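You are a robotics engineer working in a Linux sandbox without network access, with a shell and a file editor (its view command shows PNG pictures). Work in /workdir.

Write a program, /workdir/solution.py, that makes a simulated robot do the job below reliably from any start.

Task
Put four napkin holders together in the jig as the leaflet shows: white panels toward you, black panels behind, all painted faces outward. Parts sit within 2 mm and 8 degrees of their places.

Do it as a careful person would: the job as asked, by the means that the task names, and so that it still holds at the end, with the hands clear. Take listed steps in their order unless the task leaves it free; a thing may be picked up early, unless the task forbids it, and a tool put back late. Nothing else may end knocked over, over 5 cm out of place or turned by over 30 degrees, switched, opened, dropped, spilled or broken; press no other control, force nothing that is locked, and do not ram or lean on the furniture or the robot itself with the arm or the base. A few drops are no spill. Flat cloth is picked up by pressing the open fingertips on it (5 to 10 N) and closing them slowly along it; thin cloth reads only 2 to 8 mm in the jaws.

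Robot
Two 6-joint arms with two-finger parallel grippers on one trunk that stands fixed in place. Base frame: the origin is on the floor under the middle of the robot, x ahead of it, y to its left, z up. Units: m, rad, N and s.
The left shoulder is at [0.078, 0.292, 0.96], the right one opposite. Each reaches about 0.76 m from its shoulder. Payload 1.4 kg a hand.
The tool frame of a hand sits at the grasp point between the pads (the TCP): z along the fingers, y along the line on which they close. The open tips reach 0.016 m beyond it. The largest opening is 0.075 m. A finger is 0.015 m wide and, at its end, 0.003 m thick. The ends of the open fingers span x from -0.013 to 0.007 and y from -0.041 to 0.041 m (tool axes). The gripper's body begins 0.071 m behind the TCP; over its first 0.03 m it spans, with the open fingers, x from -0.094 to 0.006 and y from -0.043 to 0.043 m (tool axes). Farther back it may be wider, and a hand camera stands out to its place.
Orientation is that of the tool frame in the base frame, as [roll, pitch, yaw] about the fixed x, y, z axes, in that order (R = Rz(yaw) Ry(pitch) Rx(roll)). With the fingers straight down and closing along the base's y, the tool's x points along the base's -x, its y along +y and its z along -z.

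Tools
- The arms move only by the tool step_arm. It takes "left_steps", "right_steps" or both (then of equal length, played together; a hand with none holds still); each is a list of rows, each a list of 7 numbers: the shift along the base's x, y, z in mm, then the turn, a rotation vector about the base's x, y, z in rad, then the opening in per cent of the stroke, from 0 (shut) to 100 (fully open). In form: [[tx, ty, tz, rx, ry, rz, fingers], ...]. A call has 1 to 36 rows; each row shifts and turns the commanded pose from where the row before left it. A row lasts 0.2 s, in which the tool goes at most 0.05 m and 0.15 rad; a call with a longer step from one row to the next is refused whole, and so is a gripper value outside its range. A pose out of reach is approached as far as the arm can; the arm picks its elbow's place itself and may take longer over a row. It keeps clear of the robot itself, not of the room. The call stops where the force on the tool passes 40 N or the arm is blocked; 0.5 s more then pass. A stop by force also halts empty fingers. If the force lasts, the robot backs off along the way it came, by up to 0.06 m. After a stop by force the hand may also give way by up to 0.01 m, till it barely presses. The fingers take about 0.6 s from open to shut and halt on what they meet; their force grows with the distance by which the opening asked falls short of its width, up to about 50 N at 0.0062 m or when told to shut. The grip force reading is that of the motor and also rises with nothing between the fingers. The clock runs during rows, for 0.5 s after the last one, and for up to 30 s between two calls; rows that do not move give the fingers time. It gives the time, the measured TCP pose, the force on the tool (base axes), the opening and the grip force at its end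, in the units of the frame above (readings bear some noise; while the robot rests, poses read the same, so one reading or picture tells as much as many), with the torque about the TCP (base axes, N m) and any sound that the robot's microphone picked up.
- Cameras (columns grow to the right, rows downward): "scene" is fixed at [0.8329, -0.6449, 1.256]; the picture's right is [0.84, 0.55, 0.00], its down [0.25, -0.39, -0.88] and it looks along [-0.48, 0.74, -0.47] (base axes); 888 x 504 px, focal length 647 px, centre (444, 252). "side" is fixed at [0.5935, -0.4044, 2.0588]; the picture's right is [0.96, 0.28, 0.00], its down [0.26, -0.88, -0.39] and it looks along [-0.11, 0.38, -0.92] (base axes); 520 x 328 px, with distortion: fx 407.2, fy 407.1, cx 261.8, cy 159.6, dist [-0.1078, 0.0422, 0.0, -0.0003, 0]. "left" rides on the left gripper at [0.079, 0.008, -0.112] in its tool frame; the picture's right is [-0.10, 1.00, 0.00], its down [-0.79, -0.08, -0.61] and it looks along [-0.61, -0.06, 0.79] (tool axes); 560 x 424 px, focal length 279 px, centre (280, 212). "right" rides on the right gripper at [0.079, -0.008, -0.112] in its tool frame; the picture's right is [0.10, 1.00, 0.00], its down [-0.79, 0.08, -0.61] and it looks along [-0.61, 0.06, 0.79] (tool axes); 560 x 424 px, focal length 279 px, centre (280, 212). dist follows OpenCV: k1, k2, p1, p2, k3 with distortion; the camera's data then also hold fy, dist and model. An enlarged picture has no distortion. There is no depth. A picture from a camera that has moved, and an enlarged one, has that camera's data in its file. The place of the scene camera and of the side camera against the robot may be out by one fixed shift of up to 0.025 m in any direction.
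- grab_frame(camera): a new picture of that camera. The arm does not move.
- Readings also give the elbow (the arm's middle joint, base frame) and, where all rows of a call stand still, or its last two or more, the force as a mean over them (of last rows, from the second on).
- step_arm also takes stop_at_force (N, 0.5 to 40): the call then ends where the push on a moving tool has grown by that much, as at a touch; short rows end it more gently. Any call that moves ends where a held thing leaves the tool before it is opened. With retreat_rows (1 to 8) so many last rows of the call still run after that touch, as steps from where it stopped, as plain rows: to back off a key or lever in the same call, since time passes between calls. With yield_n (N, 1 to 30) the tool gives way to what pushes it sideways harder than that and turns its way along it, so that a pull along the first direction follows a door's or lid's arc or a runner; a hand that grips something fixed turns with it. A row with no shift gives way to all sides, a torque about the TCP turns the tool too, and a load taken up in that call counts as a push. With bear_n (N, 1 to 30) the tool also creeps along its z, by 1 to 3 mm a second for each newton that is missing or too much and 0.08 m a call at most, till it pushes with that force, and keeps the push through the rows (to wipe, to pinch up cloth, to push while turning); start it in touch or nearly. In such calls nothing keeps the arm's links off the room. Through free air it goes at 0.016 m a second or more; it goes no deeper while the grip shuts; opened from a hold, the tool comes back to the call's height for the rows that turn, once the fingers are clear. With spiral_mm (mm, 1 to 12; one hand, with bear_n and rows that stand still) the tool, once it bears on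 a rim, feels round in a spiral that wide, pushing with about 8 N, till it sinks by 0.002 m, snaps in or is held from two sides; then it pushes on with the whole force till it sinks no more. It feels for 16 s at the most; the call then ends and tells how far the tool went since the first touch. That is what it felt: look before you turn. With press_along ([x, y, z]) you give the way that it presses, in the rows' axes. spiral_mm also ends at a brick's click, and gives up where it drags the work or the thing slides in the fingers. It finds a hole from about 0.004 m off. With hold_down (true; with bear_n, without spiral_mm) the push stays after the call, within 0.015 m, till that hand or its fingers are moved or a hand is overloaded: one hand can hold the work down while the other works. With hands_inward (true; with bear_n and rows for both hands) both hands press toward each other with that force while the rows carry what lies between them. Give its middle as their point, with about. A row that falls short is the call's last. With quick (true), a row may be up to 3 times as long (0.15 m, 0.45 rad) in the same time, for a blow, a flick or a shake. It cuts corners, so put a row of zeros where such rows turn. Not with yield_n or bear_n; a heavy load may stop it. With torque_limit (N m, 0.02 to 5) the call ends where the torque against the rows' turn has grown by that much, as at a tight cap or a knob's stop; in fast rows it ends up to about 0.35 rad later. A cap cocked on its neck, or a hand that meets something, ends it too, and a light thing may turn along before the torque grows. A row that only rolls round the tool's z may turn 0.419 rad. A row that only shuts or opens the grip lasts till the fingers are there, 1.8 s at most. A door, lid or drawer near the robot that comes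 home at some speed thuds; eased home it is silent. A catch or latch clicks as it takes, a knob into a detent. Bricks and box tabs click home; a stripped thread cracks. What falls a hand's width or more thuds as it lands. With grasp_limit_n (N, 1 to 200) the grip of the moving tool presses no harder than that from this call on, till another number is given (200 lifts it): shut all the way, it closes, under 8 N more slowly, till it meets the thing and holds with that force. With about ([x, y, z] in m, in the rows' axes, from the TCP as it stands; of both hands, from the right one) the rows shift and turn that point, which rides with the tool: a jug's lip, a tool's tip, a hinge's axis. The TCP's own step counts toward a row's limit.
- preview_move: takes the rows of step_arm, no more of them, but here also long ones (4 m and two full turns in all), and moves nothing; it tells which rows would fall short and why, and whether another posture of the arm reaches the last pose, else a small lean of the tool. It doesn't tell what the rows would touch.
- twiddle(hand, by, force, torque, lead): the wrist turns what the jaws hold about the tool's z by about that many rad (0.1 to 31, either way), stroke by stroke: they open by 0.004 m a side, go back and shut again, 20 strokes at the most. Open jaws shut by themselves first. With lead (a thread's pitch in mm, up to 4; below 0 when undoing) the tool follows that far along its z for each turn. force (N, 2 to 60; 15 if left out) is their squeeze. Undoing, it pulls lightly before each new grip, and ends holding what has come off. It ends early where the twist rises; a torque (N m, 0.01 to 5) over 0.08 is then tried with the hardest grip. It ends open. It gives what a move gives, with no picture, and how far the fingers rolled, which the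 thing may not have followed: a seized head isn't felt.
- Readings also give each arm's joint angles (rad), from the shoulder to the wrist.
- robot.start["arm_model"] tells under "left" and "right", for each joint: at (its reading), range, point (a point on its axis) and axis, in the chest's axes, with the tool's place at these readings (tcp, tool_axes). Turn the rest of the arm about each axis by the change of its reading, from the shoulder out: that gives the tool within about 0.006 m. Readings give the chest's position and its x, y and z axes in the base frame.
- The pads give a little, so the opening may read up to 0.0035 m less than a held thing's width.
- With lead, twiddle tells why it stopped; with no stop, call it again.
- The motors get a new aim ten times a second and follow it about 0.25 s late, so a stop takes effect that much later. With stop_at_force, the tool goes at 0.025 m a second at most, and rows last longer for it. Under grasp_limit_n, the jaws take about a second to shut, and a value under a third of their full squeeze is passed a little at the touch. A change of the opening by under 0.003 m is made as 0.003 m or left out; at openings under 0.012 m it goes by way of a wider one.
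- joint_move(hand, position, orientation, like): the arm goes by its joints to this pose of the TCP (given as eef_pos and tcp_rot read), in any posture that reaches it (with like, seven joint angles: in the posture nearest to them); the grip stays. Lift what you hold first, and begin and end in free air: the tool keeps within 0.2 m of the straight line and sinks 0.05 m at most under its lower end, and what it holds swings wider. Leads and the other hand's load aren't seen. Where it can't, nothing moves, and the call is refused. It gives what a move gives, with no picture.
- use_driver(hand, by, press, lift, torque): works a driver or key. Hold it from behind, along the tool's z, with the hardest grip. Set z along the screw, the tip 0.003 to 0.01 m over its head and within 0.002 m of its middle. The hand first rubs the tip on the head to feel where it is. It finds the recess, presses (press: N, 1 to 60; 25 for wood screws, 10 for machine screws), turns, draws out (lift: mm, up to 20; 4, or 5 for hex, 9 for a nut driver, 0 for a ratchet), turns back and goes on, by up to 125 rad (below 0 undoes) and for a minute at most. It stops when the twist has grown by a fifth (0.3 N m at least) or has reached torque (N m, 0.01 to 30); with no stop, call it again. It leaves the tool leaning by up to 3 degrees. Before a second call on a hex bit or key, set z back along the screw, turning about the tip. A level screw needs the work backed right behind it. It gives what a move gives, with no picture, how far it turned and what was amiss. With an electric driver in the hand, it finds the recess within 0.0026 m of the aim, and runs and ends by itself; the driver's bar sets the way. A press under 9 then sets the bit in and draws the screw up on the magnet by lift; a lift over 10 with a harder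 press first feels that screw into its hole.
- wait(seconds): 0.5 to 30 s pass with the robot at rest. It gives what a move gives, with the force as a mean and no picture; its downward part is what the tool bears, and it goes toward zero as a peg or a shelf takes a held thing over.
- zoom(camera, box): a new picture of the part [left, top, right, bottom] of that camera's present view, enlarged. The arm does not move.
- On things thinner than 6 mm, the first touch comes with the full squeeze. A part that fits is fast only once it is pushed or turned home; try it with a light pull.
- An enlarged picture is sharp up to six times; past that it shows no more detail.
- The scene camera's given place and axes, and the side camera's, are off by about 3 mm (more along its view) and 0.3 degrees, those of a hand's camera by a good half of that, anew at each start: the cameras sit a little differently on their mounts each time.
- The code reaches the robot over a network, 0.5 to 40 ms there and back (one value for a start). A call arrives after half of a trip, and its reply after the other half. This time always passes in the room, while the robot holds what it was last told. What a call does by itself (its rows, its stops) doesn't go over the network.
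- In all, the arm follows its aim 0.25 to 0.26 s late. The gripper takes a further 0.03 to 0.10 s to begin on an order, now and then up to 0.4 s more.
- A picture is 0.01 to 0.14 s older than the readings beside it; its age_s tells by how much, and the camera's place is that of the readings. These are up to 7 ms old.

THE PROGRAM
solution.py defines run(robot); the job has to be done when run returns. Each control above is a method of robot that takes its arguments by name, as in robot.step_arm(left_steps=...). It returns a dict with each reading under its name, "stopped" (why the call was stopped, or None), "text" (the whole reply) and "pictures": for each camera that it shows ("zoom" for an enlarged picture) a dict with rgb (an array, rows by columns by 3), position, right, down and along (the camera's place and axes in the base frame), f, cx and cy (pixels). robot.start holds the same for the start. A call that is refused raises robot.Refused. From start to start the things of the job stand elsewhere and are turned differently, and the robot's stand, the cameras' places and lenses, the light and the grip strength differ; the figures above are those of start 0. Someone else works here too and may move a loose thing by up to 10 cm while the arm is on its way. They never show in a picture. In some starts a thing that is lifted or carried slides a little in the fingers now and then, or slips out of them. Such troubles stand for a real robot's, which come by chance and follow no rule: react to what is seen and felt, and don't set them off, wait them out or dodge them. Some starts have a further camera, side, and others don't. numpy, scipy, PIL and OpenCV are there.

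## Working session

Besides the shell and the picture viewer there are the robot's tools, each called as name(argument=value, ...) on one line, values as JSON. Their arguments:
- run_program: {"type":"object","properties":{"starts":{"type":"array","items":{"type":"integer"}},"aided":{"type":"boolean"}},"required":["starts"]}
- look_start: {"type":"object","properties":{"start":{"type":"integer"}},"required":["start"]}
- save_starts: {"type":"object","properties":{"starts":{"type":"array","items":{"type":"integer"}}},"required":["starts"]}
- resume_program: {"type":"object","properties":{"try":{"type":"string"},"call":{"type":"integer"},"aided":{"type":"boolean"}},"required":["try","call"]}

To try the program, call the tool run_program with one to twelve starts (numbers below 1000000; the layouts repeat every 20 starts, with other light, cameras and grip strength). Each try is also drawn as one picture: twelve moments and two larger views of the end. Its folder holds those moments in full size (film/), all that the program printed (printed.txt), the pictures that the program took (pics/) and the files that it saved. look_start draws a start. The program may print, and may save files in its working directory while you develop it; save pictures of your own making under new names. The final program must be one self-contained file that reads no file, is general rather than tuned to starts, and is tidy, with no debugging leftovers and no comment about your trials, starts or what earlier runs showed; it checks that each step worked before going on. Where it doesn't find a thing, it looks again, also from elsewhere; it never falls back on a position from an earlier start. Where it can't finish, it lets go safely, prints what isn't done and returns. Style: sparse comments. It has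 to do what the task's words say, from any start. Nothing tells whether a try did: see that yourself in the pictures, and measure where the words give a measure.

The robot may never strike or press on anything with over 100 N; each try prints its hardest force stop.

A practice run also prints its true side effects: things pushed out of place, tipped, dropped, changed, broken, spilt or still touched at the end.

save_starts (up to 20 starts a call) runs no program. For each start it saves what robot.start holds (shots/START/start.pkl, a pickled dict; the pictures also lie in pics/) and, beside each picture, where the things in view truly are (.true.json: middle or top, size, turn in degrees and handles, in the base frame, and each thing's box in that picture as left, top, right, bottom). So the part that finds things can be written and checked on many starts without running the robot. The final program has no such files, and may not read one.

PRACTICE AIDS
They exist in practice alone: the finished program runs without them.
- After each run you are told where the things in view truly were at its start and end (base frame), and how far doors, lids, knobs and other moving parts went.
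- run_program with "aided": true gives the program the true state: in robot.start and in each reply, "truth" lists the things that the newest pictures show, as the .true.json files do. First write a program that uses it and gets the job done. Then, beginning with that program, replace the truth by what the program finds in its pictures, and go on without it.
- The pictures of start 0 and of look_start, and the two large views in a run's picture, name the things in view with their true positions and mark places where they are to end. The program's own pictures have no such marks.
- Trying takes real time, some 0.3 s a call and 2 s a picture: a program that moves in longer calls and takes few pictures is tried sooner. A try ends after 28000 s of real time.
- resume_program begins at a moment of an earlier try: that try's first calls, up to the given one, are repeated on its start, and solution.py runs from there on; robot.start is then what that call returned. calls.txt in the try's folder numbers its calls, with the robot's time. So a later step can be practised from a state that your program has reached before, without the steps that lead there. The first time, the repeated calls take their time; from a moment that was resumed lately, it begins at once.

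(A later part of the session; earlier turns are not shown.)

run_program(starts=[600,601,602,603,604,605,606,607,608,609])

```text
start 600: the program ran to its end; ended at 1321 s after 751 calls; force stops 0; side effects: none; picture: runs/068_start600/film.png
truly, at the start (base frame, m): white panel middle [0.257, 0.229, 0.783], turned -45.0 degrees; white panel middle [0.291, 0.262, 0.783], turned -45.0 degrees; white panel middle [0.324, 0.296, 0.783], turned -45.0 degrees; white panel middle [0.358, 0.33, 0.783], turned -45.0 degrees; white base middle [0.36, 0.429, 0.743], turned 169.0 degrees; white base middle [0.436, 0.22, 0.759], turned -88.0 degrees; black panel middle [0.582, -0.097, 0.783], turned -45.0 degrees; black panel middle [0.616, -0.063, 0.783], turned -45.0 degrees; black panel middle [0.649, -0.029, 0.783], turned -45.0 degrees; black panel middle [0.683, 0.005, 0.783], turned -45.0 degrees; white base middle [0.533, 0.041, 0.759], turned 179.0 degrees; white base middle [0.547, -0.182, 0.743], turned -30.0 degrees; leaflet middle [0.751, 0.286, 0.873], turned -38.0 degrees
truly, at the end (base frame, m): white panel middle [0.443, 0.18, 0.789], turned -45.0 degrees; white panel middle [0.534, 0.089, 0.789], turned -45.0 degrees; white panel middle [0.379, 0.115, 0.789], turned -45.0 degrees; white panel middle [0.468, 0.024, 0.789], turned -45.0 degrees; white base middle [0.457, 0.195, 0.755], turned 135.0 degrees; white base middle [0.392, 0.129, 0.755], turned -45.0 degrees; black panel middle [0.497, 0.053, 0.789], turned 135.0 degrees; black panel middle [0.407, 0.143, 0.789], turned 135.0 degrees; black panel middle [0.563, 0.118, 0.789], turned 135.0 degrees; black panel middle [0.472, 0.209, 0.789], turned 135.0 degrees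; white base middle [0.483, 0.038, 0.755], turned 135.0 degrees; white base middle [0.548, 0.103, 0.755], turned -45.0 degrees
The four napkin holders are put together.

start 601: the program ran to its end; ended at 959 s after 575 calls; force stops 0; side effects: none; picture: runs/068_start601/film.png
truly, at the start (base frame, m): white panel middle [0.393, -0.07, 0.783], turned -90.0 degrees; white panel middle [0.441, -0.07, 0.783], turned -90.0 degrees; white panel middle [0.489, -0.07, 0.783], turned -90.0 degrees; white panel middle [0.537, -0.07, 0.783], turned -90.0 degrees; white base middle [0.411, -0.213, 0.759], turned 137.0 degrees; white base middle [0.588, -0.099, 0.743], turned 98.0 degrees; black panel middle [0.392, -0.53, 0.783], turned -90.0 degrees; black panel middle [0.44, -0.53, 0.783], turned -90.0 degrees; black panel middle [0.488, -0.53, 0.783], turned -90.0 degrees; black panel middle [0.536, -0.53, 0.783], turned -90.0 degrees; white base middle [0.311, -0.54, 0.743], turned -110.0 degrees; white base middle [0.512, -0.364, 0.759], turned -156.0 degrees
truly, at the end (base frame, m): white panel middle [0.491, -0.235, 0.789], turned -90.0 degrees; white panel middle [0.492, -0.363, 0.789], turned -90.0 degrees; white panel middle [0.399, -0.235, 0.789], turned -90.0 degrees; white panel middle [0.399, -0.363, 0.789], turned -90.0 degrees; white base middle [0.418, -0.364, 0.755], turned 90.0 degrees; white base middle [0.511, -0.364, 0.755], turned -90.0 degrees; black panel middle [0.439, -0.364, 0.789], turned 90.0 degrees; black panel middle [0.44, -0.235, 0.789], turned 90.0 degrees; black panel middle [0.532, -0.364, 0.789], turned 90.0 degrees; black panel middle [0.532, -0.235, 0.789], turned 90.0 degrees; white base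 middle [0.511, -0.235, 0.755], turned 90.0 degrees; white base middle [0.419, -0.235, 0.755], turned -90.0 degrees
The four napkin holders are put together.

start 602: the program ran to its end; ended at 1601 s after 855 calls; force stops 0; side effects: none; picture: runs/068_start602/film.png
truly, at the start (base frame, m): white panel middle [0.257, 0.158, 0.783], turned -45.0 degrees; white panel middle [0.291, 0.192, 0.783], turned -45.0 degrees; white panel middle [0.324, 0.226, 0.783], turned -45.0 degrees; white panel middle [0.358, 0.26, 0.783], turned -45.0 degrees; white base middle [0.437, 0.162, 0.759], turned -116.0 degrees; white base middle [0.354, 0.347, 0.743], turned -23.0 degrees; black panel middle [0.582, -0.168, 0.783], turned -45.0 degrees; black panel middle [0.616, -0.134, 0.783], turned -45.0 degrees; black panel middle [0.65, -0.1, 0.783], turned -45.0 degrees; black panel middle [0.683, -0.066, 0.783], turned -45.0 degrees; white base middle [0.559, -0.26, 0.743], turned -125.0 degrees; white base middle [0.72, -0.305, 0.756], turned -87.0 degrees; leaflet middle [0.688, 0.185, 0.873], turned -52.0 degrees
truly, at the end (base frame, m): white panel middle [0.444, 0.11, 0.789], turned -45.0 degrees; white panel middle [0.534, 0.02, 0.789], turned -45.0 degrees; white panel middle [0.378, 0.044, 0.789], turned -45.0 degrees; white panel middle [0.469, -0.046, 0.789], turned -45.0 degrees; white base middle [0.392, 0.059, 0.755], turned 135.0 degrees; white base middle [0.458, 0.124, 0.755], turned -45.0 degrees; black panel middle [0.498, -0.017, 0.789], turned 135.0 degrees; black panel middle [0.406, 0.073, 0.789], turned 135.0 degrees; black panel middle [0.563, 0.048, 0.789], turned 135.0 degrees; black panel middle [0.473, 0.138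, 0.789], turned 135.0 degrees; white base middle [0.483, -0.032, 0.755], turned 135.0 degrees; white base middle [0.548, 0.034, 0.755], turned -45.0 degrees
The four napkin holders are put together.

start 603: the program ran to its end; ended at 1231 s after 677 calls; force stops 0; side effects: none; picture: runs/068_start603/film.png
truly, at the start (base frame, m): white panel middle [0.257, 0.158, 0.783], turned -45.0 degrees; white panel middle [0.291, 0.192, 0.783], turned -45.0 degrees; white panel middle [0.324, 0.226, 0.783], turned -45.0 degrees; white panel middle [0.358, 0.26, 0.783], turned -45.0 degrees; white base middle [0.307, 0.026, 0.753], turned 76.0 degrees; white base middle [0.284, 0.385, 0.751], turned 110.0 degrees; black panel middle [0.582, -0.168, 0.783], turned -45.0 degrees; black panel middle [0.616, -0.134, 0.783], turned -45.0 degrees; black panel middle [0.65, -0.1, 0.783], turned -45.0 degrees; black panel middle [0.683, -0.066, 0.783], turned -45.0 degrees; white base middle [0.472, -0.026, 0.759], turned 69.0 degrees; white base middle [0.495, -0.203, 0.743], turned 119.0 degrees; leaflet middle [0.663, 0.278, 0.873], turned -29.0 degrees
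truly, at the end (base frame, m): white panel middle [0.444, 0.109, 0.789], turned -45.0 degrees; white panel middle [0.534, 0.018, 0.789], turned -45.0 degrees; white panel middle [0.378, 0.044, 0.789], turned -45.0 degrees; white panel middle [0.47, -0.046, 0.789], turned -45.0 degrees; white base middle [0.458, 0.123, 0.755], turned 135.0 degrees; white base middle [0.548, 0.033, 0.755], turned -45.0 degrees; black panel middle [0.498, -0.017, 0.789], turned 135.0 degrees; black panel middle [0.407, 0.073, 0.789], turned 135.0 degrees; black panel middle [0.562, 0.047, 0.789], turned 135.0 degrees; black panel middle [0.473, 0.138, 0.789], turned 135.0 degrees; white base middle [0.393, 0.059, 0.755], turned 135.0 degrees; white base middle [0.484, -0.032, 0.755], turned -45.0 degrees
The four napkin holders are put together.

start 604: the program ran to its end; ended at 1270 s after 721 calls; force stops 0; side effects: none; picture: runs/068_start604/film.png
truly, at the start (base frame, m): white panel middle [0.257, 0.158, 0.783], turned -45.0 degrees; white panel middle [0.291, 0.192, 0.783], turned -45.0 degrees; white panel middle [0.324, 0.226, 0.783], turned -45.0 degrees; white panel middle [0.358, 0.26, 0.783], turned -45.0 degrees; white base middle [0.375, 0.072, 0.759], turned -50.0 degrees; white base middle [0.315, 0.405, 0.743], turned -137.0 degrees; black panel middle [0.582, -0.168, 0.783], turned -45.0 degrees; black panel middle [0.616, -0.134, 0.783], turned -45.0 degrees; black panel middle [0.65, -0.1, 0.783], turned -45.0 degrees; black panel middle [0.683, -0.066, 0.783], turned -45.0 degrees; white base middle [0.505, -0.034, 0.758], turned 169.0 degrees; white base middle [0.549, -0.263, 0.743], turned 103.0 degrees
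truly, at the end (base frame, m): white panel middle [0.444, 0.109, 0.789], turned -45.0 degrees; white panel middle [0.534, 0.02, 0.789], turned -45.0 degrees; white panel middle [0.379, 0.044, 0.789], turned -45.0 degrees; white panel middle [0.469, -0.046, 0.789], turned -45.0 degrees; white base middle [0.393, 0.058, 0.755], turned -45.0 degrees; white base middle [0.458, 0.124, 0.755], turned 135.0 degrees; black panel middle [0.498, -0.018, 0.789], turned 135.0 degrees; black panel middle [0.407, 0.073, 0.789], turned 135.0 degrees; black panel middle [0.563, 0.047, 0.789], turned 135.0 degrees; black panel middle [0.472, 0.138, 0.789], turned 135.0 degrees; white base middle [0.483, -0.032, 0.755], turned 135.0 degrees; white base middle [0.548, 0.033, 0.755], turned 135.0 degrees
The four napkin holders are put together.

start 605: the program ran to its end; ended at 1321 s after 753 calls; force stops 0; side effects: none; picture: runs/068_start605/film.png
truly, at the start (base frame, m): white panel middle [0.221, 0.193, 0.783], turned -45.0 degrees; white panel middle [0.255, 0.227, 0.783], turned -45.0 degrees; white panel middle [0.289, 0.261, 0.783], turned -45.0 degrees; white panel middle [0.323, 0.295, 0.783], turned -45.0 degrees; white base middle [0.314, 0.396, 0.743], turned 119.0 degrees; white base middle [0.202, 0.379, 0.758], turned -47.0 degrees; black panel middle [0.546, -0.133, 0.783], turned -45.0 degrees; black panel middle [0.58, -0.099, 0.783], turned -45.0 degrees; black panel middle [0.614, -0.065, 0.783], turned -45.0 degrees; black panel middle [0.648, -0.031, 0.783], turned -45.0 degrees; white base middle [0.483, 0.052, 0.759], turned 167.0 degrees; white base middle [0.501, -0.219, 0.743], turned 51.0 degrees; leaflet middle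 [0.694, 0.184, 0.873], turned -55.0 degrees
truly, at the end (base frame, m): white panel middle [0.409, 0.145, 0.789], turned -45.0 degrees; white panel middle [0.343, 0.08, 0.789], turned -45.0 degrees; white panel middle [0.499, 0.054, 0.789], turned -45.0 degrees; white panel middle [0.433, -0.01, 0.789], turned -45.0 degrees; white base middle [0.357, 0.094, 0.755], turned -45.0 degrees; white base middle [0.513, 0.068, 0.755], turned -45.0 degrees; black panel middle [0.461, 0.018, 0.789], turned 135.0 degrees; black panel middle [0.372, 0.108, 0.789], turned 135.0 degrees; black panel middle [0.528, 0.083, 0.789], turned 135.0 degrees; black panel middle [0.437, 0.173, 0.789], turned 135.0 degrees; white base middle [0.423, 0.159, 0.755], turned 135.0 degrees; white base middle [0.447, 0.004, 0.755], turned -45.0 degrees
The four napkin holders are put together.

start 606: the program ran to its end; ended at 1412 s after 817 calls; force stops 0; side effects: none; picture: runs/068_start606/film.png
truly, at the start (base frame, m): white panel middle [0.257, 0.158, 0.783], turned -45.0 degrees; white panel middle [0.291, 0.192, 0.783], turned -45.0 degrees; white panel middle [0.324, 0.226, 0.783], turned -45.0 degrees; white panel middle [0.358, 0.26, 0.783], turned -45.0 degrees; white base middle [0.277, 0.419, 0.743], turned 151.0 degrees; white base middle [0.237, 0.344, 0.758], turned -46.0 degrees; black panel middle [0.582, -0.168, 0.783], turned -45.0 degrees; black panel middle [0.616, -0.134, 0.783], turned -45.0 degrees; black panel middle [0.65, -0.1, 0.783], turned -45.0 degrees; black panel middle [0.683, -0.066, 0.783], turned -45.0 degrees; white base middle [0.667, -0.249, 0.756], turned 142.0 degrees; white base middle [0.487, -0.169,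 0.743], turned -145.0 degrees; leaflet middle [0.566, 0.269, 0.873], turned -51.0 degrees
truly, at the end (base frame, m): white panel middle [0.443, 0.11, 0.789], turned -45.0 degrees; white panel middle [0.535, 0.019, 0.789], turned -45.0 degrees; white panel middle [0.378, 0.044, 0.789], turned -45.0 degrees; white panel middle [0.469, -0.046, 0.789], turned -45.0 degrees; white base middle [0.392, 0.058, 0.755], turned 135.0 degrees; white base middle [0.458, 0.124, 0.755], turned -45.0 degrees; black panel middle [0.498, -0.018, 0.789], turned 135.0 degrees; black panel middle [0.407, 0.073, 0.789], turned 135.0 degrees; black panel middle [0.563, 0.048, 0.789], turned 135.0 degrees; black panel middle [0.472, 0.138, 0.789], turned 135.0 degrees; white base middle [0.549, 0.033, 0.755], turned 135.0 degrees; white base middle [0.483, -0.032, 0.755], turned 135.0 degrees; leaflet middle [0.566, 0.269, 0.873], turned -51.0 degrees
The four napkin holders are put together.

start 607: the program ran to its end; ended at 1222 s after 730 calls; force stops 0; side effects: none; picture: runs/068_start607/film.png
truly, at the start (base frame, m): white panel middle [0.393, -0.07, 0.783], turned -90.0 degrees; white panel middle [0.441, -0.07, 0.783], turned -90.0 degrees; white panel middle [0.489, -0.07, 0.783], turned -90.0 degrees; white panel middle [0.537, -0.07, 0.783], turned -90.0 degrees; white base middle [0.602, 0.063, 0.743], turned -111.0 degrees; white base middle [0.511, 0.075, 0.758], turned -92.0 degrees; black panel middle [0.392, -0.53, 0.783], turned -90.0 degrees; black panel middle [0.44, -0.53, 0.783], turned -90.0 degrees; black panel middle [0.488, -0.53, 0.783], turned -90.0 degrees; black panel middle [0.536, -0.53, 0.783], turned -90.0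 degrees; white base middle [0.415, -0.758, 0.751], turned -91.0 degrees; white base middle [0.59, -0.693, 0.751], turned -169.0 degrees
truly, at the end (base frame, m): white panel middle [0.49, -0.236, 0.789], turned -90.0 degrees; white panel middle [0.491, -0.364, 0.789], turned -90.0 degrees; white panel middle [0.399, -0.237, 0.789], turned -89.0 degrees; white panel middle [0.399, -0.364, 0.789], turned -90.0 degrees; white base middle [0.511, -0.364, 0.755], turned 90.0 degrees; white base middle [0.419, -0.236, 0.755], turned -89.0 degrees; black panel middle [0.439, -0.364, 0.789], turned 90.0 degrees; black panel middle [0.439, -0.236, 0.789], turned 91.0 degrees; black panel middle [0.531, -0.364, 0.789], turned 91.0 degrees; black panel middle [0.531, -0.236, 0.789], turned 90.0 degrees; white base middle [0.511, -0.236, 0.755], turned 90.0 degrees; white base middle [0.419, -0.364, 0.755], turned 90.0 degrees
The four napkin holders are put together.

start 608: the program ran to its end; ended at 1376 s after 801 calls; force stops 1, the hardest at 42 N; side effects: none; picture: runs/068_start608/film.png
truly, at the start (base frame, m): white panel middle [0.221, 0.193, 0.783], turned -45.0 degrees; white panel middle [0.255, 0.227, 0.783], turned -45.0 degrees; white panel middle [0.289, 0.261, 0.783], turned -45.0 degrees; white panel middle [0.323, 0.295, 0.783], turned -45.0 degrees; white base middle [0.307, 0.067, 0.757], turned -162.0 degrees; white base middle [0.303, 0.396, 0.743], turned -46.0 degrees; black panel middle [0.546, -0.133, 0.783], turned -45.0 degrees; black panel middle [0.58, -0.099, 0.783], turned -45.0 degrees; black panel middle [0.614, -0.065, 0.783], turned -45.0 degrees; black panel middle [0.648, -0.031, 0.783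], turned -45.0 degrees; white base middle [0.443, 0.033, 0.759], turned 170.0 degrees; white base middle [0.731, -0.106, 0.757], turned -145.0 degrees; leaflet middle [0.591, 0.261, 0.873], turned -50.0 degrees
truly, at the end (base frame, m): white panel middle [0.409, 0.145, 0.789], turned -45.0 degrees; white panel middle [0.343, 0.079, 0.789], turned -45.0 degrees; white panel middle [0.499, 0.054, 0.789], turned -45.0 degrees; white panel middle [0.433, -0.011, 0.789], turned -45.0 degrees; white base middle [0.357, 0.093, 0.755], turned 135.0 degrees; white base middle [0.448, 0.003, 0.755], turned -45.0 degrees; black panel middle [0.462, 0.017, 0.789], turned 135.0 degrees; black panel middle [0.372, 0.108, 0.789], turned 135.0 degrees; black panel middle [0.528, 0.082, 0.789], turned 135.0 degrees; black panel middle [0.437, 0.174, 0.789], turned 135.0 degrees; white base middle [0.423, 0.159, 0.755], turned 135.0 degrees; white base middle [0.513, 0.068, 0.755], turned 135.0 degrees; leaflet middle [0.591, 0.261, 0.873], turned -50.0 degrees
The four napkin holders are put together.

start 609: the program ran to its end; ended at 1757 s after 927 calls; force stops 0; side effects: none; picture: runs/068_start609/film.png
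truly, at the start (base frame, m): white panel middle [0.257, 0.158, 0.783], turned -45.0 degrees; white panel middle [0.291, 0.192, 0.783], turned -45.0 degrees; white panel middle [0.325, 0.226, 0.783], turned -45.0 degrees; white panel middle [0.358, 0.26, 0.783], turned -45.0 degrees; white base middle [0.329, 0.384, 0.743], turned -72.0 degrees; white base middle [0.397, 0.09, 0.759], turned 140.0 degrees; black panel middle [0.582, -0.168, 0.783], turned -45.0 degrees; black panel middle [0.616, -0.134, 0.783], turned -45.0 degrees; black panel middle [0.649, -0.1, 0.783], turned -45.0 degrees; black panel middle [0.683, -0.066, 0.783], turned -45.0 degrees; white base middle [0.598, -0.015, 0.759], turned -125.0 degrees; white base middle [0.44, -0.157, 0.743], turned 51.0 degrees; leaflet middle [0.668, 0.261, 0.873], turned -48.0 degrees
truly, at the end (base frame, m): white panel middle [0.443, 0.108, 0.789], turned -45.0 degrees; white panel middle [0.535, 0.019, 0.789], turned -45.0 degrees; white panel middle [0.379, 0.045, 0.789], turned -45.0 degrees; white panel middle [0.469, -0.046, 0.789], turned -45.0 degrees; white base middle [0.458, 0.123, 0.755], turned 135.0 degrees; white base middle [0.393, 0.059, 0.755], turned 135.0 degrees; black panel middle [0.498, -0.018, 0.789], turned 135.0 degrees; black panel middle [0.408, 0.073, 0.789], turned 135.0 degrees; black panel middle [0.563, 0.048, 0.789], turned 135.0 degrees; black panel middle [0.472, 0.137, 0.789], turned 135.0 degrees; white base middle [0.549, 0.033, 0.755], turned 135.0 degrees; white base middle [0.483, -0.032, 0.755], turned 135.0 degrees
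The four napkin holders are put together.
```

run_program(starts=[610,611,612,613,614,615,616,617,618,619])

```text
start 610: the program ran to its end; ended at 1347 s after 729 calls; force stops 0; side effects: none; picture: runs/069_start610/film.png
truly, at the start (base frame, m): white panel middle [0.257, 0.158, 0.783], turned -45.0 degrees; white panel middle [0.291, 0.192, 0.783], turned -45.0 degrees; white panel middle [0.324, 0.226, 0.783], turned -45.0 degrees; white panel middle [0.358, 0.26, 0.783], turned -45.0 degrees; white base middle [0.491, 0.172, 0.756], turned 164.0 degrees; white base middle [0.389, 0.126, 0.759], turned 146.0 degrees; black panel middle [0.582, -0.168, 0.783], turned -45.0 degrees; black panel middle [0.616, -0.134, 0.783], turned -45.0 degrees; black panel middle [0.65, -0.1, 0.783], turned -45.0 degrees; black panel middle [0.683, -0.066, 0.783], turned -45.0 degrees; white base middle [0.517, -0.22, 0.743], turned 57.0 degrees; white base middle [0.644, -0.275, 0.75], turned 159.0 degrees; leaflet middle [0.651, 0.319, 0.873], turned -39.0 degrees
truly, at the end (base frame, m): white panel middle [0.443, 0.11, 0.789], turned -45.0 degrees; white panel middle [0.534, 0.02, 0.789], turned -45.0 degrees; white panel middle [0.379, 0.044, 0.789], turned -45.0 degrees; white panel middle [0.469, -0.047, 0.789], turned -45.0 degrees; white base middle [0.458, 0.124, 0.755], turned 135.0 degrees; white base middle [0.392, 0.058, 0.755], turned 135.0 degrees; black panel middle [0.497, -0.018, 0.789], turned 135.0 degrees; black panel middle [0.407, 0.072, 0.789], turned 135.0 degrees; black panel middle [0.563, 0.048, 0.789], turned 135.0 degrees; black panel middle [0.472, 0.139, 0.789], turned 135.0 degrees; white base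 middle [0.483, -0.032, 0.755], turned -45.0 degrees; white base middle [0.548, 0.033, 0.755], turned 135.0 degrees; leaflet middle [0.651, 0.319, 0.873], turned -39.0 degrees
The four napkin holders are put together.

start 611: the program ran to its end; ended at 1520 s after 792 calls; force stops 0; side effects: none; picture: runs/069_start611/film.png
truly, at the start (base frame, m): white panel middle [0.257, 0.158, 0.783], turned -45.0 degrees; white panel middle [0.291, 0.192, 0.783], turned -45.0 degrees; white panel middle [0.324, 0.226, 0.783], turned -45.0 degrees; white panel middle [0.358, 0.26, 0.783], turned -45.0 degrees; white base middle [0.506, 0.185, 0.743], turned 138.0 degrees; white base middle [0.316, 0.363, 0.752], turned -131.0 degrees; black panel middle [0.582, -0.168, 0.783], turned -45.0 degrees; black panel middle [0.616, -0.134, 0.783], turned -45.0 degrees; black panel middle [0.65, -0.1, 0.783], turned -45.0 degrees; black panel middle [0.683, -0.066, 0.783], turned -45.0 degrees; white base middle [0.78, -0.207, 0.754], turned -141.0 degrees; white base middle [0.497, -0.1, 0.759], turned -140.0 degrees; leaflet middle [0.64, 0.308, 0.873], turned -49.0 degrees
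truly, at the end (base frame, m): white panel middle [0.443, 0.109, 0.789], turned -45.0 degrees; white panel middle [0.534, 0.019, 0.789], turned -45.0 degrees; white panel middle [0.378, 0.045, 0.789], turned -45.0 degrees; white panel middle [0.469, -0.046, 0.789], turned -45.0 degrees; white base middle [0.483, -0.032, 0.755], turned 135.0 degrees; white base middle [0.457, 0.124, 0.755], turned 135.0 degrees; black panel middle [0.498, -0.018, 0.789], turned 135.0 degrees; black panel middle [0.407, 0.073, 0.789], turned 135.0 degrees; black panel middle [0.563, 0.047, 0.789], turned 135.0 degrees; black panel middle [0.471, 0.138, 0.789], turned 135.0 degrees; white base middle [0.548, 0.033, 0.755], turned 135.0 degrees; white base middle [0.392, 0.059, 0.755], turned 135.0 degrees; leaflet middle [0.64, 0.308, 0.873], turned -49.0 degrees
The four napkin holders are put together.

start 612: the program ran to its end; ended at 1530 s after 850 calls; force stops 0; side effects: none; picture: runs/069_start612/film.png
truly, at the start (base frame, m): white panel middle [0.257, 0.158, 0.783], turned -45.0 degrees; white panel middle [0.291, 0.192, 0.783], turned -45.0 degrees; white panel middle [0.325, 0.226, 0.783], turned -45.0 degrees; white panel middle [0.358, 0.26, 0.783], turned -45.0 degrees; white base middle [0.281, 0.016, 0.743], turned -67.0 degrees; white base middle [0.238, 0.344, 0.758], turned -47.0 degrees; black panel middle [0.582, -0.168, 0.783], turned -45.0 degrees; black panel middle [0.616, -0.134, 0.783], turned -45.0 degrees; black panel middle [0.649, -0.1, 0.783], turned -45.0 degrees; black panel middle [0.683, -0.066, 0.783], turned -45.0 degrees; white base middle [0.756, -0.299, 0.752], turned -47.0 degrees; white base middle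 [0.455, -0.18, 0.743], turned 121.0 degrees
truly, at the end (base frame, m): white panel middle [0.444, 0.11, 0.789], turned -45.0 degrees; white panel middle [0.534, 0.019, 0.789], turned -45.0 degrees; white panel middle [0.379, 0.044, 0.789], turned -45.0 degrees; white panel middle [0.469, -0.047, 0.789], turned -45.0 degrees; white base middle [0.393, 0.058, 0.755], turned -45.0 degrees; white base middle [0.458, 0.124, 0.755], turned -45.0 degrees; black panel middle [0.497, -0.018, 0.789], turned 135.0 degrees; black panel middle [0.407, 0.073, 0.789], turned 135.0 degrees; black panel middle [0.563, 0.048, 0.789], turned 135.0 degrees; black panel middle [0.472, 0.139, 0.789], turned 135.0 degrees; white base middle [0.548, 0.033, 0.755], turned -45.0 degrees; white base middle [0.483, -0.032, 0.755], turned -45.0 degrees
The four napkin holders are put together.

start 613: the program ran to its end; ended at 1317 s after 736 calls; force stops 0; side effects: none; picture: runs/069_start613/film.png
truly, at the start (base frame, m): white panel middle [0.221, 0.264, 0.783], turned -45.0 degrees; white panel middle [0.255, 0.298, 0.783], turned -45.0 degrees; white panel middle [0.289, 0.332, 0.783], turned -45.0 degrees; white panel middle [0.323, 0.366, 0.783], turned -45.0 degrees; white base middle [0.43, 0.305, 0.756], turned 40.0 degrees; white base middle [0.262, 0.498, 0.744], turned 41.0 degrees; black panel middle [0.546, -0.062, 0.783], turned -45.0 degrees; black panel middle [0.58, -0.028, 0.783], turned -45.0 degrees; black panel middle [0.614, 0.006, 0.783], turned -45.0 degrees; black panel middle [0.648, 0.04, 0.783], turned -45.0 degrees; white base middle [0.61, -0.199, 0.745], turned 18.0 degrees; white base middle [0.47, 0.056, 0.759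], turned 125.0 degrees; leaflet middle [0.606, 0.424, 0.873], turned -35.0 degrees
truly, at the end (base frame, m): white panel middle [0.409, 0.216, 0.789], turned -45.0 degrees; white panel middle [0.497, 0.126, 0.789], turned -45.0 degrees; white panel middle [0.343, 0.15, 0.789], turned -45.0 degrees; white panel middle [0.434, 0.06, 0.789], turned -45.0 degrees; white base middle [0.422, 0.23, 0.755], turned -45.0 degrees; white base middle [0.512, 0.14, 0.755], turned -45.0 degrees; black panel middle [0.463, 0.089, 0.789], turned 135.0 degrees; black panel middle [0.372, 0.179, 0.789], turned 135.0 degrees; black panel middle [0.527, 0.154, 0.789], turned 135.0 degrees; black panel middle [0.437, 0.245, 0.789], turned 135.0 degrees; white base middle [0.357, 0.164, 0.755], turned 135.0 degrees; white base middle [0.448, 0.074, 0.755], turned 135.0 degrees; leaflet middle [0.606, 0.424, 0.873], turned -35.0 degrees
The four napkin holders are put together.

start 614: the program ran to its end; ended at 1346 s after 759 calls; force stops 0; side effects: none; picture: runs/069_start614/film.png
truly, at the start (base frame, m): white panel middle [0.221, 0.264, 0.783], turned -45.0 degrees; white panel middle [0.255, 0.298, 0.783], turned -45.0 degrees; white panel middle [0.289, 0.332, 0.783], turned -45.0 degrees; white panel middle [0.323, 0.366, 0.783], turned -45.0 degrees; white base middle [0.353, 0.161, 0.759], turned -22.0 degrees; white base middle [0.271, 0.511, 0.743], turned -131.0 degrees; black panel middle [0.546, -0.062, 0.783], turned -45.0 degrees; black panel middle [0.58, -0.028, 0.783], turned -45.0 degrees; black panel middle [0.614, 0.006, 0.783], turned -45.0 degrees; black panel middle [0.648, 0.04, 0.783], turned -45.0 degrees; white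 base middle [0.753, -0.19, 0.743], turned 41.0 degrees; white base middle [0.491, 0.072, 0.759], turned -131.0 degrees; leaflet middle [0.697, 0.302, 0.873], turned -60.0 degrees
truly, at the end (base frame, m): white panel middle [0.408, 0.216, 0.789], turned -45.0 degrees; white panel middle [0.498, 0.125, 0.789], turned -45.0 degrees; white panel middle [0.343, 0.15, 0.789], turned -45.0 degrees; white panel middle [0.434, 0.059, 0.789], turned -45.0 degrees; white base middle [0.357, 0.164, 0.755], turned -45.0 degrees; white base middle [0.448, 0.074, 0.755], turned 135.0 degrees; black panel middle [0.462, 0.089, 0.789], turned 135.0 degrees; black panel middle [0.372, 0.178, 0.789], turned 135.0 degrees; black panel middle [0.527, 0.153, 0.789], turned 135.0 degrees; black panel middle [0.437, 0.244, 0.789], turned 135.0 degrees; white base middle [0.513, 0.139, 0.755], turned -45.0 degrees; white base middle [0.422, 0.229, 0.755], turned 135.0 degrees
The four napkin holders are put together.

start 615: the program ran to its end; ended at 1395 s after 803 calls; force stops 0; side effects: none; picture: runs/069_start615/film.png
truly, at the start (base frame, m): white panel middle [0.257, 0.158, 0.783], turned -45.0 degrees; white panel middle [0.291, 0.192, 0.783], turned -45.0 degrees; white panel middle [0.325, 0.226, 0.783], turned -45.0 degrees; white panel middle [0.358, 0.26, 0.783], turned -45.0 degrees; white base middle [0.333, 0.041, 0.757], turned 53.0 degrees; white base middle [0.471, 0.117, 0.759], turned -95.0 degrees; black panel middle [0.582, -0.168, 0.783], turned -45.0 degrees; black panel middle [0.616, -0.134, 0.783], turned -45.0 degrees; black panel middle [0.649, -0.1, 0.783], turned -45.0 degrees; black panel middle [0.683, -0.066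, 0.783], turned -45.0 degrees; white base middle [0.708, -0.321, 0.755], turned -68.0 degrees; white base middle [0.545, -0.247, 0.743], turned -162.0 degrees; leaflet middle [0.714, 0.203, 0.873], turned -62.0 degrees
truly, at the end (base frame, m): white panel middle [0.443, 0.109, 0.789], turned -45.0 degrees; white panel middle [0.378, 0.044, 0.789], turned -45.0 degrees; white panel middle [0.534, 0.019, 0.789], turned -45.0 degrees; white panel middle [0.469, -0.047, 0.789], turned -45.0 degrees; white base middle [0.392, 0.058, 0.755], turned 135.0 degrees; white base middle [0.457, 0.123, 0.755], turned -45.0 degrees; black panel middle [0.497, -0.018, 0.789], turned 135.0 degrees; black panel middle [0.407, 0.072, 0.789], turned 135.0 degrees; black panel middle [0.563, 0.047, 0.789], turned 135.0 degrees; black panel middle [0.472, 0.137, 0.789], turned 135.0 degrees; white base middle [0.549, 0.033, 0.755], turned -45.0 degrees; white base middle [0.483, -0.032, 0.755], turned 135.0 degrees
The four napkin holders are put together.

start 616: the program ran to its end; ended at 1201 s after 663 calls; force stops 0; side effects: none; picture: runs/069_start616/film.png
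truly, at the start (base frame, m): white panel middle [0.257, 0.229, 0.783], turned -45.0 degrees; white panel middle [0.291, 0.262, 0.783], turned -45.0 degrees; white panel middle [0.324, 0.296, 0.783], turned -45.0 degrees; white panel middle [0.358, 0.33, 0.783], turned -45.0 degrees; white base middle [0.363, 0.199, 0.759], turned -135.0 degrees; white base middle [0.344, 0.421, 0.743], turned -57.0 degrees; black panel middle [0.582, -0.097, 0.783], turned -45.0 degrees; black panel middle [0.616, -0.063, 0.783], turned -45.0 degrees; black panel middle [0.649, -0.029, 0.783], turned -45.0 degrees; black panel middle [0.683, 0.005, 0.783], turned -45.0 degrees; white base middle [0.411, -0.051, 0.743], turned -117.0 degrees; white base middle [0.477, 0.06, 0.759], turned -166.0 degrees
truly, at the end (base frame, m): white panel middle [0.443, 0.18, 0.789], turned -45.0 degrees; white panel middle [0.535, 0.09, 0.789], turned -45.0 degrees; white panel middle [0.377, 0.116, 0.789], turned -45.0 degrees; white panel middle [0.468, 0.024, 0.789], turned -45.0 degrees; white base middle [0.549, 0.104, 0.755], turned 135.0 degrees; white base middle [0.457, 0.194, 0.755], turned 135.0 degrees; black panel middle [0.497, 0.053, 0.789], turned 135.0 degrees; black panel middle [0.407, 0.144, 0.789], turned 135.0 degrees; black panel middle [0.563, 0.119, 0.789], turned 135.0 degrees; black panel middle [0.472, 0.208, 0.789], turned 135.0 degrees; white base middle [0.392, 0.13, 0.755], turned -45.0 degrees; white base middle [0.483, 0.038, 0.755], turned 135.0 degrees
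The four napkin holders are put together.

start 617: the program ran to its end; ended at 1430 s after 761 calls; force stops 0; side effects: none; picture: runs/069_start617/film.png
truly, at the start (base frame, m): white panel middle [0.221, 0.264, 0.783], turned -45.0 degrees; white panel middle [0.255, 0.298, 0.783], turned -45.0 degrees; white panel middle [0.289, 0.332, 0.783], turned -45.0 degrees; white panel middle [0.323, 0.366, 0.783], turned -45.0 degrees; white base middle [0.239, 0.13, 0.743], turned 40.0 degrees; white base middle [0.322, 0.462, 0.743], turned 145.0 degrees; black panel middle [0.546, -0.062, 0.783], turned -45.0 degrees; black panel middle [0.58, -0.028, 0.783], turned -45.0 degrees; black panel middle [0.614, 0.006, 0.783], turned -45.0 degrees; black panel middle [0.648, 0.04, 0.783], turned -45.0 degrees; white base middle [0.525, -0.134, 0.743], turned 107.0 degrees; white base middle [0.723, -0.132, 0.756], turned 61.0 degrees; leaflet middle [0.702, 0.256, 0.873], turned -39.0 degrees
truly, at the end (base frame, m): white panel middle [0.408, 0.215, 0.789], turned -45.0 degrees; white panel middle [0.499, 0.125, 0.789], turned -45.0 degrees; white panel middle [0.343, 0.151, 0.789], turned -45.0 degrees; white panel middle [0.434, 0.059, 0.789], turned -45.0 degrees; white base middle [0.513, 0.139, 0.755], turned -45.0 degrees; white base middle [0.357, 0.165, 0.755], turned -45.0 degrees; black panel middle [0.462, 0.088, 0.789], turned 135.0 degrees; black panel middle [0.371, 0.179, 0.789], turned 135.0 degrees; black panel middle [0.528, 0.153, 0.789], turned 135.0 degrees; black panel middle [0.436, 0.244, 0.789], turned 135.0 degrees; white base middle [0.422, 0.229, 0.755], turned -45.0 degrees; white base middle [0.448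, 0.073, 0.755], turned -45.0 degrees
The four napkin holders are put together.

start 618: the program ran to its end; ended at 1240 s after 799 calls; force stops 0; side effects: none; picture: runs/069_start618/film.png
truly, at the start (base frame, m): white panel middle [0.393, -0.07, 0.783], turned -90.0 degrees; white panel middle [0.441, -0.07, 0.783], turned -90.0 degrees; white panel middle [0.489, -0.07, 0.783], turned -90.0 degrees; white panel middle [0.537, -0.07, 0.783], turned -90.0 degrees; white base middle [0.419, 0.075, 0.758], turned -88.0 degrees; white base middle [0.623, -0.012, 0.743], turned -46.0 degrees; black panel middle [0.392, -0.53, 0.783], turned -90.0 degrees; black panel middle [0.44, -0.53, 0.783], turned -90.0 degrees; black panel middle [0.488, -0.53, 0.783], turned -90.0 degrees; black panel middle [0.536, -0.53, 0.783], turned -90.0 degrees; white base middle [0.394, -0.76, 0.751], turned -106.0 degrees; white base middle [0.499, -0.385, 0.759], turned 121.0 degrees
truly, at the end (base frame, m): white panel middle [0.49, -0.236, 0.789], turned -90.0 degrees; white panel middle [0.491, -0.364, 0.789], turned -90.0 degrees; white panel middle [0.399, -0.236, 0.789], turned -89.0 degrees; white panel middle [0.399, -0.364, 0.789], turned -90.0 degrees; white base middle [0.511, -0.364, 0.755], turned 90.0 degrees; white base middle [0.51, -0.235, 0.755], turned -90.0 degrees; black panel middle [0.44, -0.364, 0.789], turned 90.0 degrees; black panel middle [0.439, -0.235, 0.789], turned 91.0 degrees; black panel middle [0.531, -0.363, 0.789], turned 90.0 degrees; black panel middle [0.531, -0.235, 0.789], turned 90.0 degrees; white base middle [0.419, -0.236, 0.755], turned 90.0 degrees; white base middle [0.419, -0.364, 0.755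], turned 90.0 degrees
The four napkin holders are put together.

start 619: the program ran to its end; ended at 1724 s after 959 calls; force stops 0; side effects: none; picture: runs/069_start619/film.png
truly, at the start (base frame, m): white panel middle [0.257, 0.158, 0.783], turned -45.0 degrees; white panel middle [0.291, 0.192, 0.783], turned -45.0 degrees; white panel middle [0.325, 0.226, 0.783], turned -45.0 degrees; white panel middle [0.358, 0.26, 0.783], turned -45.0 degrees; white base middle [0.436, 0.117, 0.759], turned -99.0 degrees; white base middle [0.238, 0.344, 0.758], turned -47.0 degrees; black panel middle [0.582, -0.168, 0.783], turned -45.0 degrees; black panel middle [0.616, -0.134, 0.783], turned -45.0 degrees; black panel middle [0.649, -0.1, 0.783], turned -45.0 degrees; black panel middle [0.683, -0.066, 0.783], turned -45.0 degrees; white base middle [0.495, -0.075, 0.759], turned 173.0 degrees; white base middle [0.803, -0.261, 0.751], turned 69.0 degrees; leaflet middle [0.582, 0.251, 0.873], turned -37.0 degrees
truly, at the end (base frame, m): white panel middle [0.444, 0.11, 0.789], turned -45.0 degrees; white panel middle [0.534, 0.02, 0.789], turned -45.0 degrees; white panel middle [0.379, 0.045, 0.789], turned -45.0 degrees; white panel middle [0.469, -0.047, 0.789], turned -45.0 degrees; white base middle [0.393, 0.059, 0.755], turned -45.0 degrees; white base middle [0.458, 0.124, 0.755], turned -45.0 degrees; black panel middle [0.498, -0.018, 0.789], turned 135.0 degrees; black panel middle [0.408, 0.073, 0.789], turned 135.0 degrees; black panel middle [0.563, 0.048, 0.789], turned 135.0 degrees; black panel middle [0.472, 0.139, 0.789], turned 135.0 degrees; white base middle [0.483, -0.032, 0.755], turned 135.0 degrees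; white base middle [0.548, 0.034, 0.755], turned -45.0 degrees; leaflet middle [0.582, 0.251, 0.873], turned -37.0 degrees
The four napkin holders are put together.
```

```bash
cd /workdir && cat dev/score.py; head -2 tmp/s061.txt; md5sum solution.py
```

```text
"""python3 dev/score.py < pasted truth lines"""
import re,sys,numpy as np,math
txt=sys.stdin.read()
def parse(l): return [(k,np.array(eval(p)),float(a)) for k,p,a in re.findall(r'(white panel|black panel|white base) middle (\[[^\]]*\]), turned (-?[\d.]+)',l)]
for blk in txt.strip().split('\n'):
    name,c,rest=blk.split('|'); cx,cy,yaw=eval(c); yaw=math.radians(yaw)
    R=np.array([[math.cos(yaw),math.sin(yaw)],[-math.sin(yaw),math.cos(yaw)]])
    out=[]
    for k,p in zip('wwwwBBbbbbBB',np.array(eval(rest)).reshape(-1,2)):
        u,v=R@(p-[cx,cy]); vs=dict(w=[26,-66],b=[66,-26],B=[46,-46])[k]
        du=u-np.sign(u)*64; dv=min((v-x for x in vs),key=abs); out.append('%s(%.1f,%.1f)'%(k,du,dv))
    print(name,' '.join(out))
410|470.3,45.7,-45|[444,109,535,19,379,45,469,-47,458,123,393,59,497,-18,407,73,563,47,472,138,483,-33,549,33]
411|470.3,45.7,-45|[444,110,534,19,378,45,468,-47,483,-32,458,124,498,-18,407,73,563,48,473,138,548,33,392,59]
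e6d4bc9ecdac09bc61d83bea97e64d35  solution.py
```

```bash
cd /workdir && cat > tmp/s068.txt <<'EOF'
600|470.2,116.5,-45|[443,180,534,89,379,115,468,24,457,195,392,129,497,53,407,143,563,118,472,209,483,38,548,103]
601|464.8,-300,-90|[491,-235,492,-363,399,-235,399,-363,418,-364,511,-364,439,-364,440,-235,532,-364,532,-235,511,-235,419,-235]
602|470.3,45.7,-45|[444,110,534,20,378,44,469,-46,392,59,458,124,498,-17,406,73,563,48,473,138,483,-32,548,34]
603|470.3,45.7,-45|[444,109,534,18,378,44,470,-46,458,123,548,33,498,-17,407,73,562,47,473,138,393,59,484,-32]
604|470.3,45.7,-45|[444,109,534,20,379,44,469,-46,393,58,458,124,498,-18,407,73,563,47,472,138,483,-32,548,33]
605|434.7,81,-45|[409,145,343,80,499,54,433,-10,357,94,513,68,461,18,372,108,528,83,437,173,423,159,447,4]
606|470.3,45.7,-45|[443,110,535,19,378,44,469,-46,392,58,458,124,498,-18,407,73,563,48,472,138,549,33,483,-32]
607|464.8,-300,-90|[490,-236,491,-364,399,-237,399,-364,511,-364,419,-236,439,-364,439,-236,531,-364,531,-236,511,-236,419,-364]
608|434.7,81,-45|[409,145,343,79,499,54,433,-11,357,93,448,3,462,17,372,108,528,82,437,174,423,159,513,68]
609|470.3,45.7,-45|[443,108,535,19,379,45,469,-46,458,123,393,59,498,-18,408,73,563,48,472,137,549,33,483,-32]
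610|470.3,45.7,-45|[443,110,534,20,379,44,469,-47,458,124,392,58,497,-18,407,72,563,48,472,139,483,-32,548,33]
611|470.3,45.7,-45|[443,109,534,19,378,45,469,-46,483,-32,457,124,498,-18,407,73,563,47,471,138,548,33,392,59]
612|470.3,45.7,-45|[444,110,534,19,379,44,469,-47,393,58,458,124,497,-18,407,73,563,48,472,139,548,33,483,-32]
613|434.7,152,-45|[409,216,497,126,343,150,434,60,422,230,512,140,463,89,372,179,527,154,437,245,357,164,448,74]
614|434.7,152,-45|[408,216,498,125,343,150,434,59,357,164,448,74,462,89,372,178,527,153,437,244,513,139,422,229]
615|470.3,45.7,-45|[443,109,378,44,534,19,469,-47,392,58,457,123,497,-18,407,72,563,47,472,137,549,33,483,-32]
616|470.2,116.5,-45|[443,180,535,90,377,116,468,24,549,104,457,194,497,53,407,144,563,119,472,208,392,130,483,38]
617|434.7,152,-45|[408,215,499,125,343,151,434,59,513,139,357,165,462,88,371,179,528,153,436,244,422,229,448,73]
618|464.8,-300,-90|[490,-236,491,-364,399,-236,399,-364,511,-364,510,-235,440,-364,439,-235,531,-363,531,-235,419,-236,419,-364]
619|470.3,45.7,-45|[444,110,534,20,379,45,469,-47,393,59,458,124,498,-18,408,73,563,48,472,139,483,-32,548,34]
EOF
python3 dev/score.py < tmp/s068.txt | python3 -c "
import sys,re,math
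for l in sys.stdin:
    e=[(math.hypot(float(a),float(b)),k) for k,a,b in re.findall(r'(\w)\((-?[\d.]+),(-?[\d.]+)\)',l)]
    print(l.split()[0],len(e),'worst %.1f mm (%s)'%max(e),end=' | ')
"; echo; cmp solution.py tmp/final_4.py && echo "final build in place"
```

```text
600 12 worst 1.0 mm (w) | 601 12 worst 1.6 mm (w) | 602 12 worst 1.3 mm (b) | 603 12 worst 1.3 mm (b) | 604 12 worst 1.2 mm (w) | 605 12 worst 1.5 mm (b) | 606 12 worst 1.2 mm (b) | 607 12 worst 1.0 mm (w) | 608 12 worst 1.5 mm (b) | 609 12 worst 1.4 mm (w) | 610 12 worst 1.4 mm (b) | 611 12 worst 0.8 mm (w) | 612 12 worst 1.4 mm (b) | 613 12 worst 1.6 mm (w) | 614 12 worst 1.3 mm (w) | 615 12 worst 0.9 mm (B) | 616 12 worst 1.5 mm (w) | 617 12 worst 1.5 mm (b) | 618 12 worst 1.3 mm (B) | 619 12 worst 1.4 mm (b) | 
final build in place
```

View /workdir/runs/069_start619/film.png

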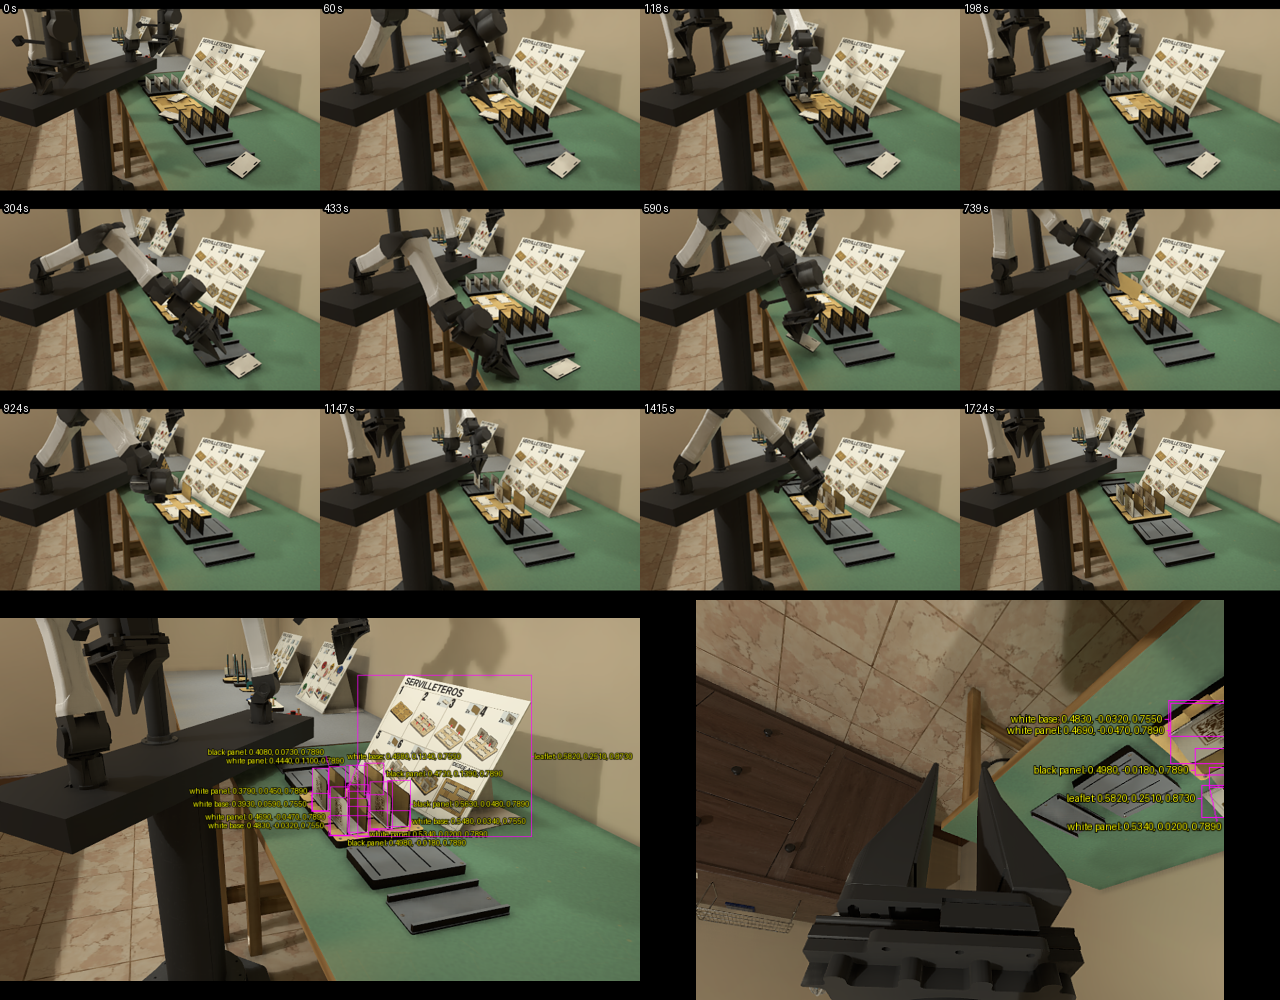

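View /workdir/runs/068_start608/film.png

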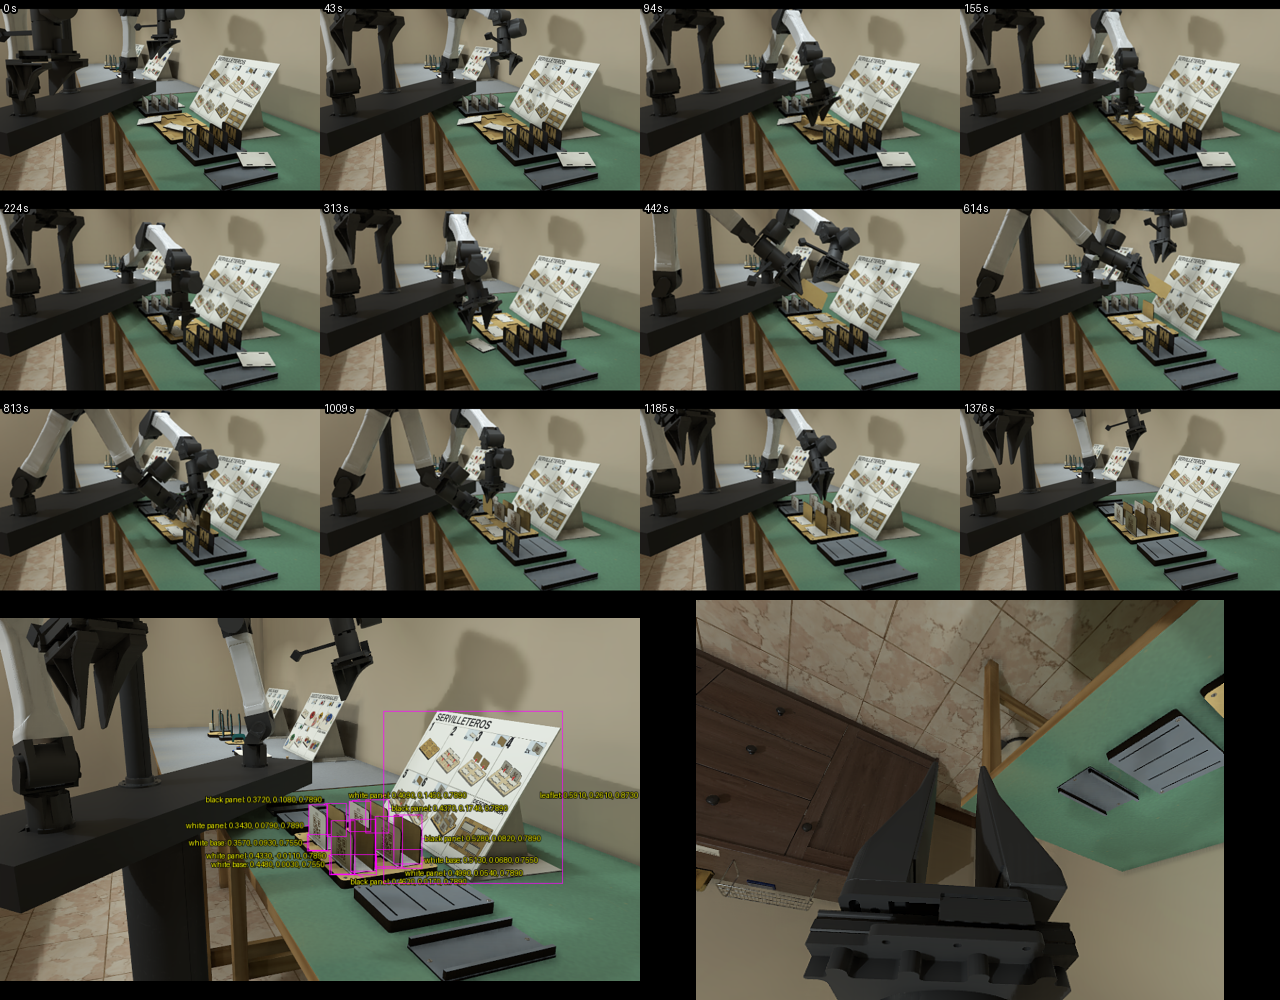

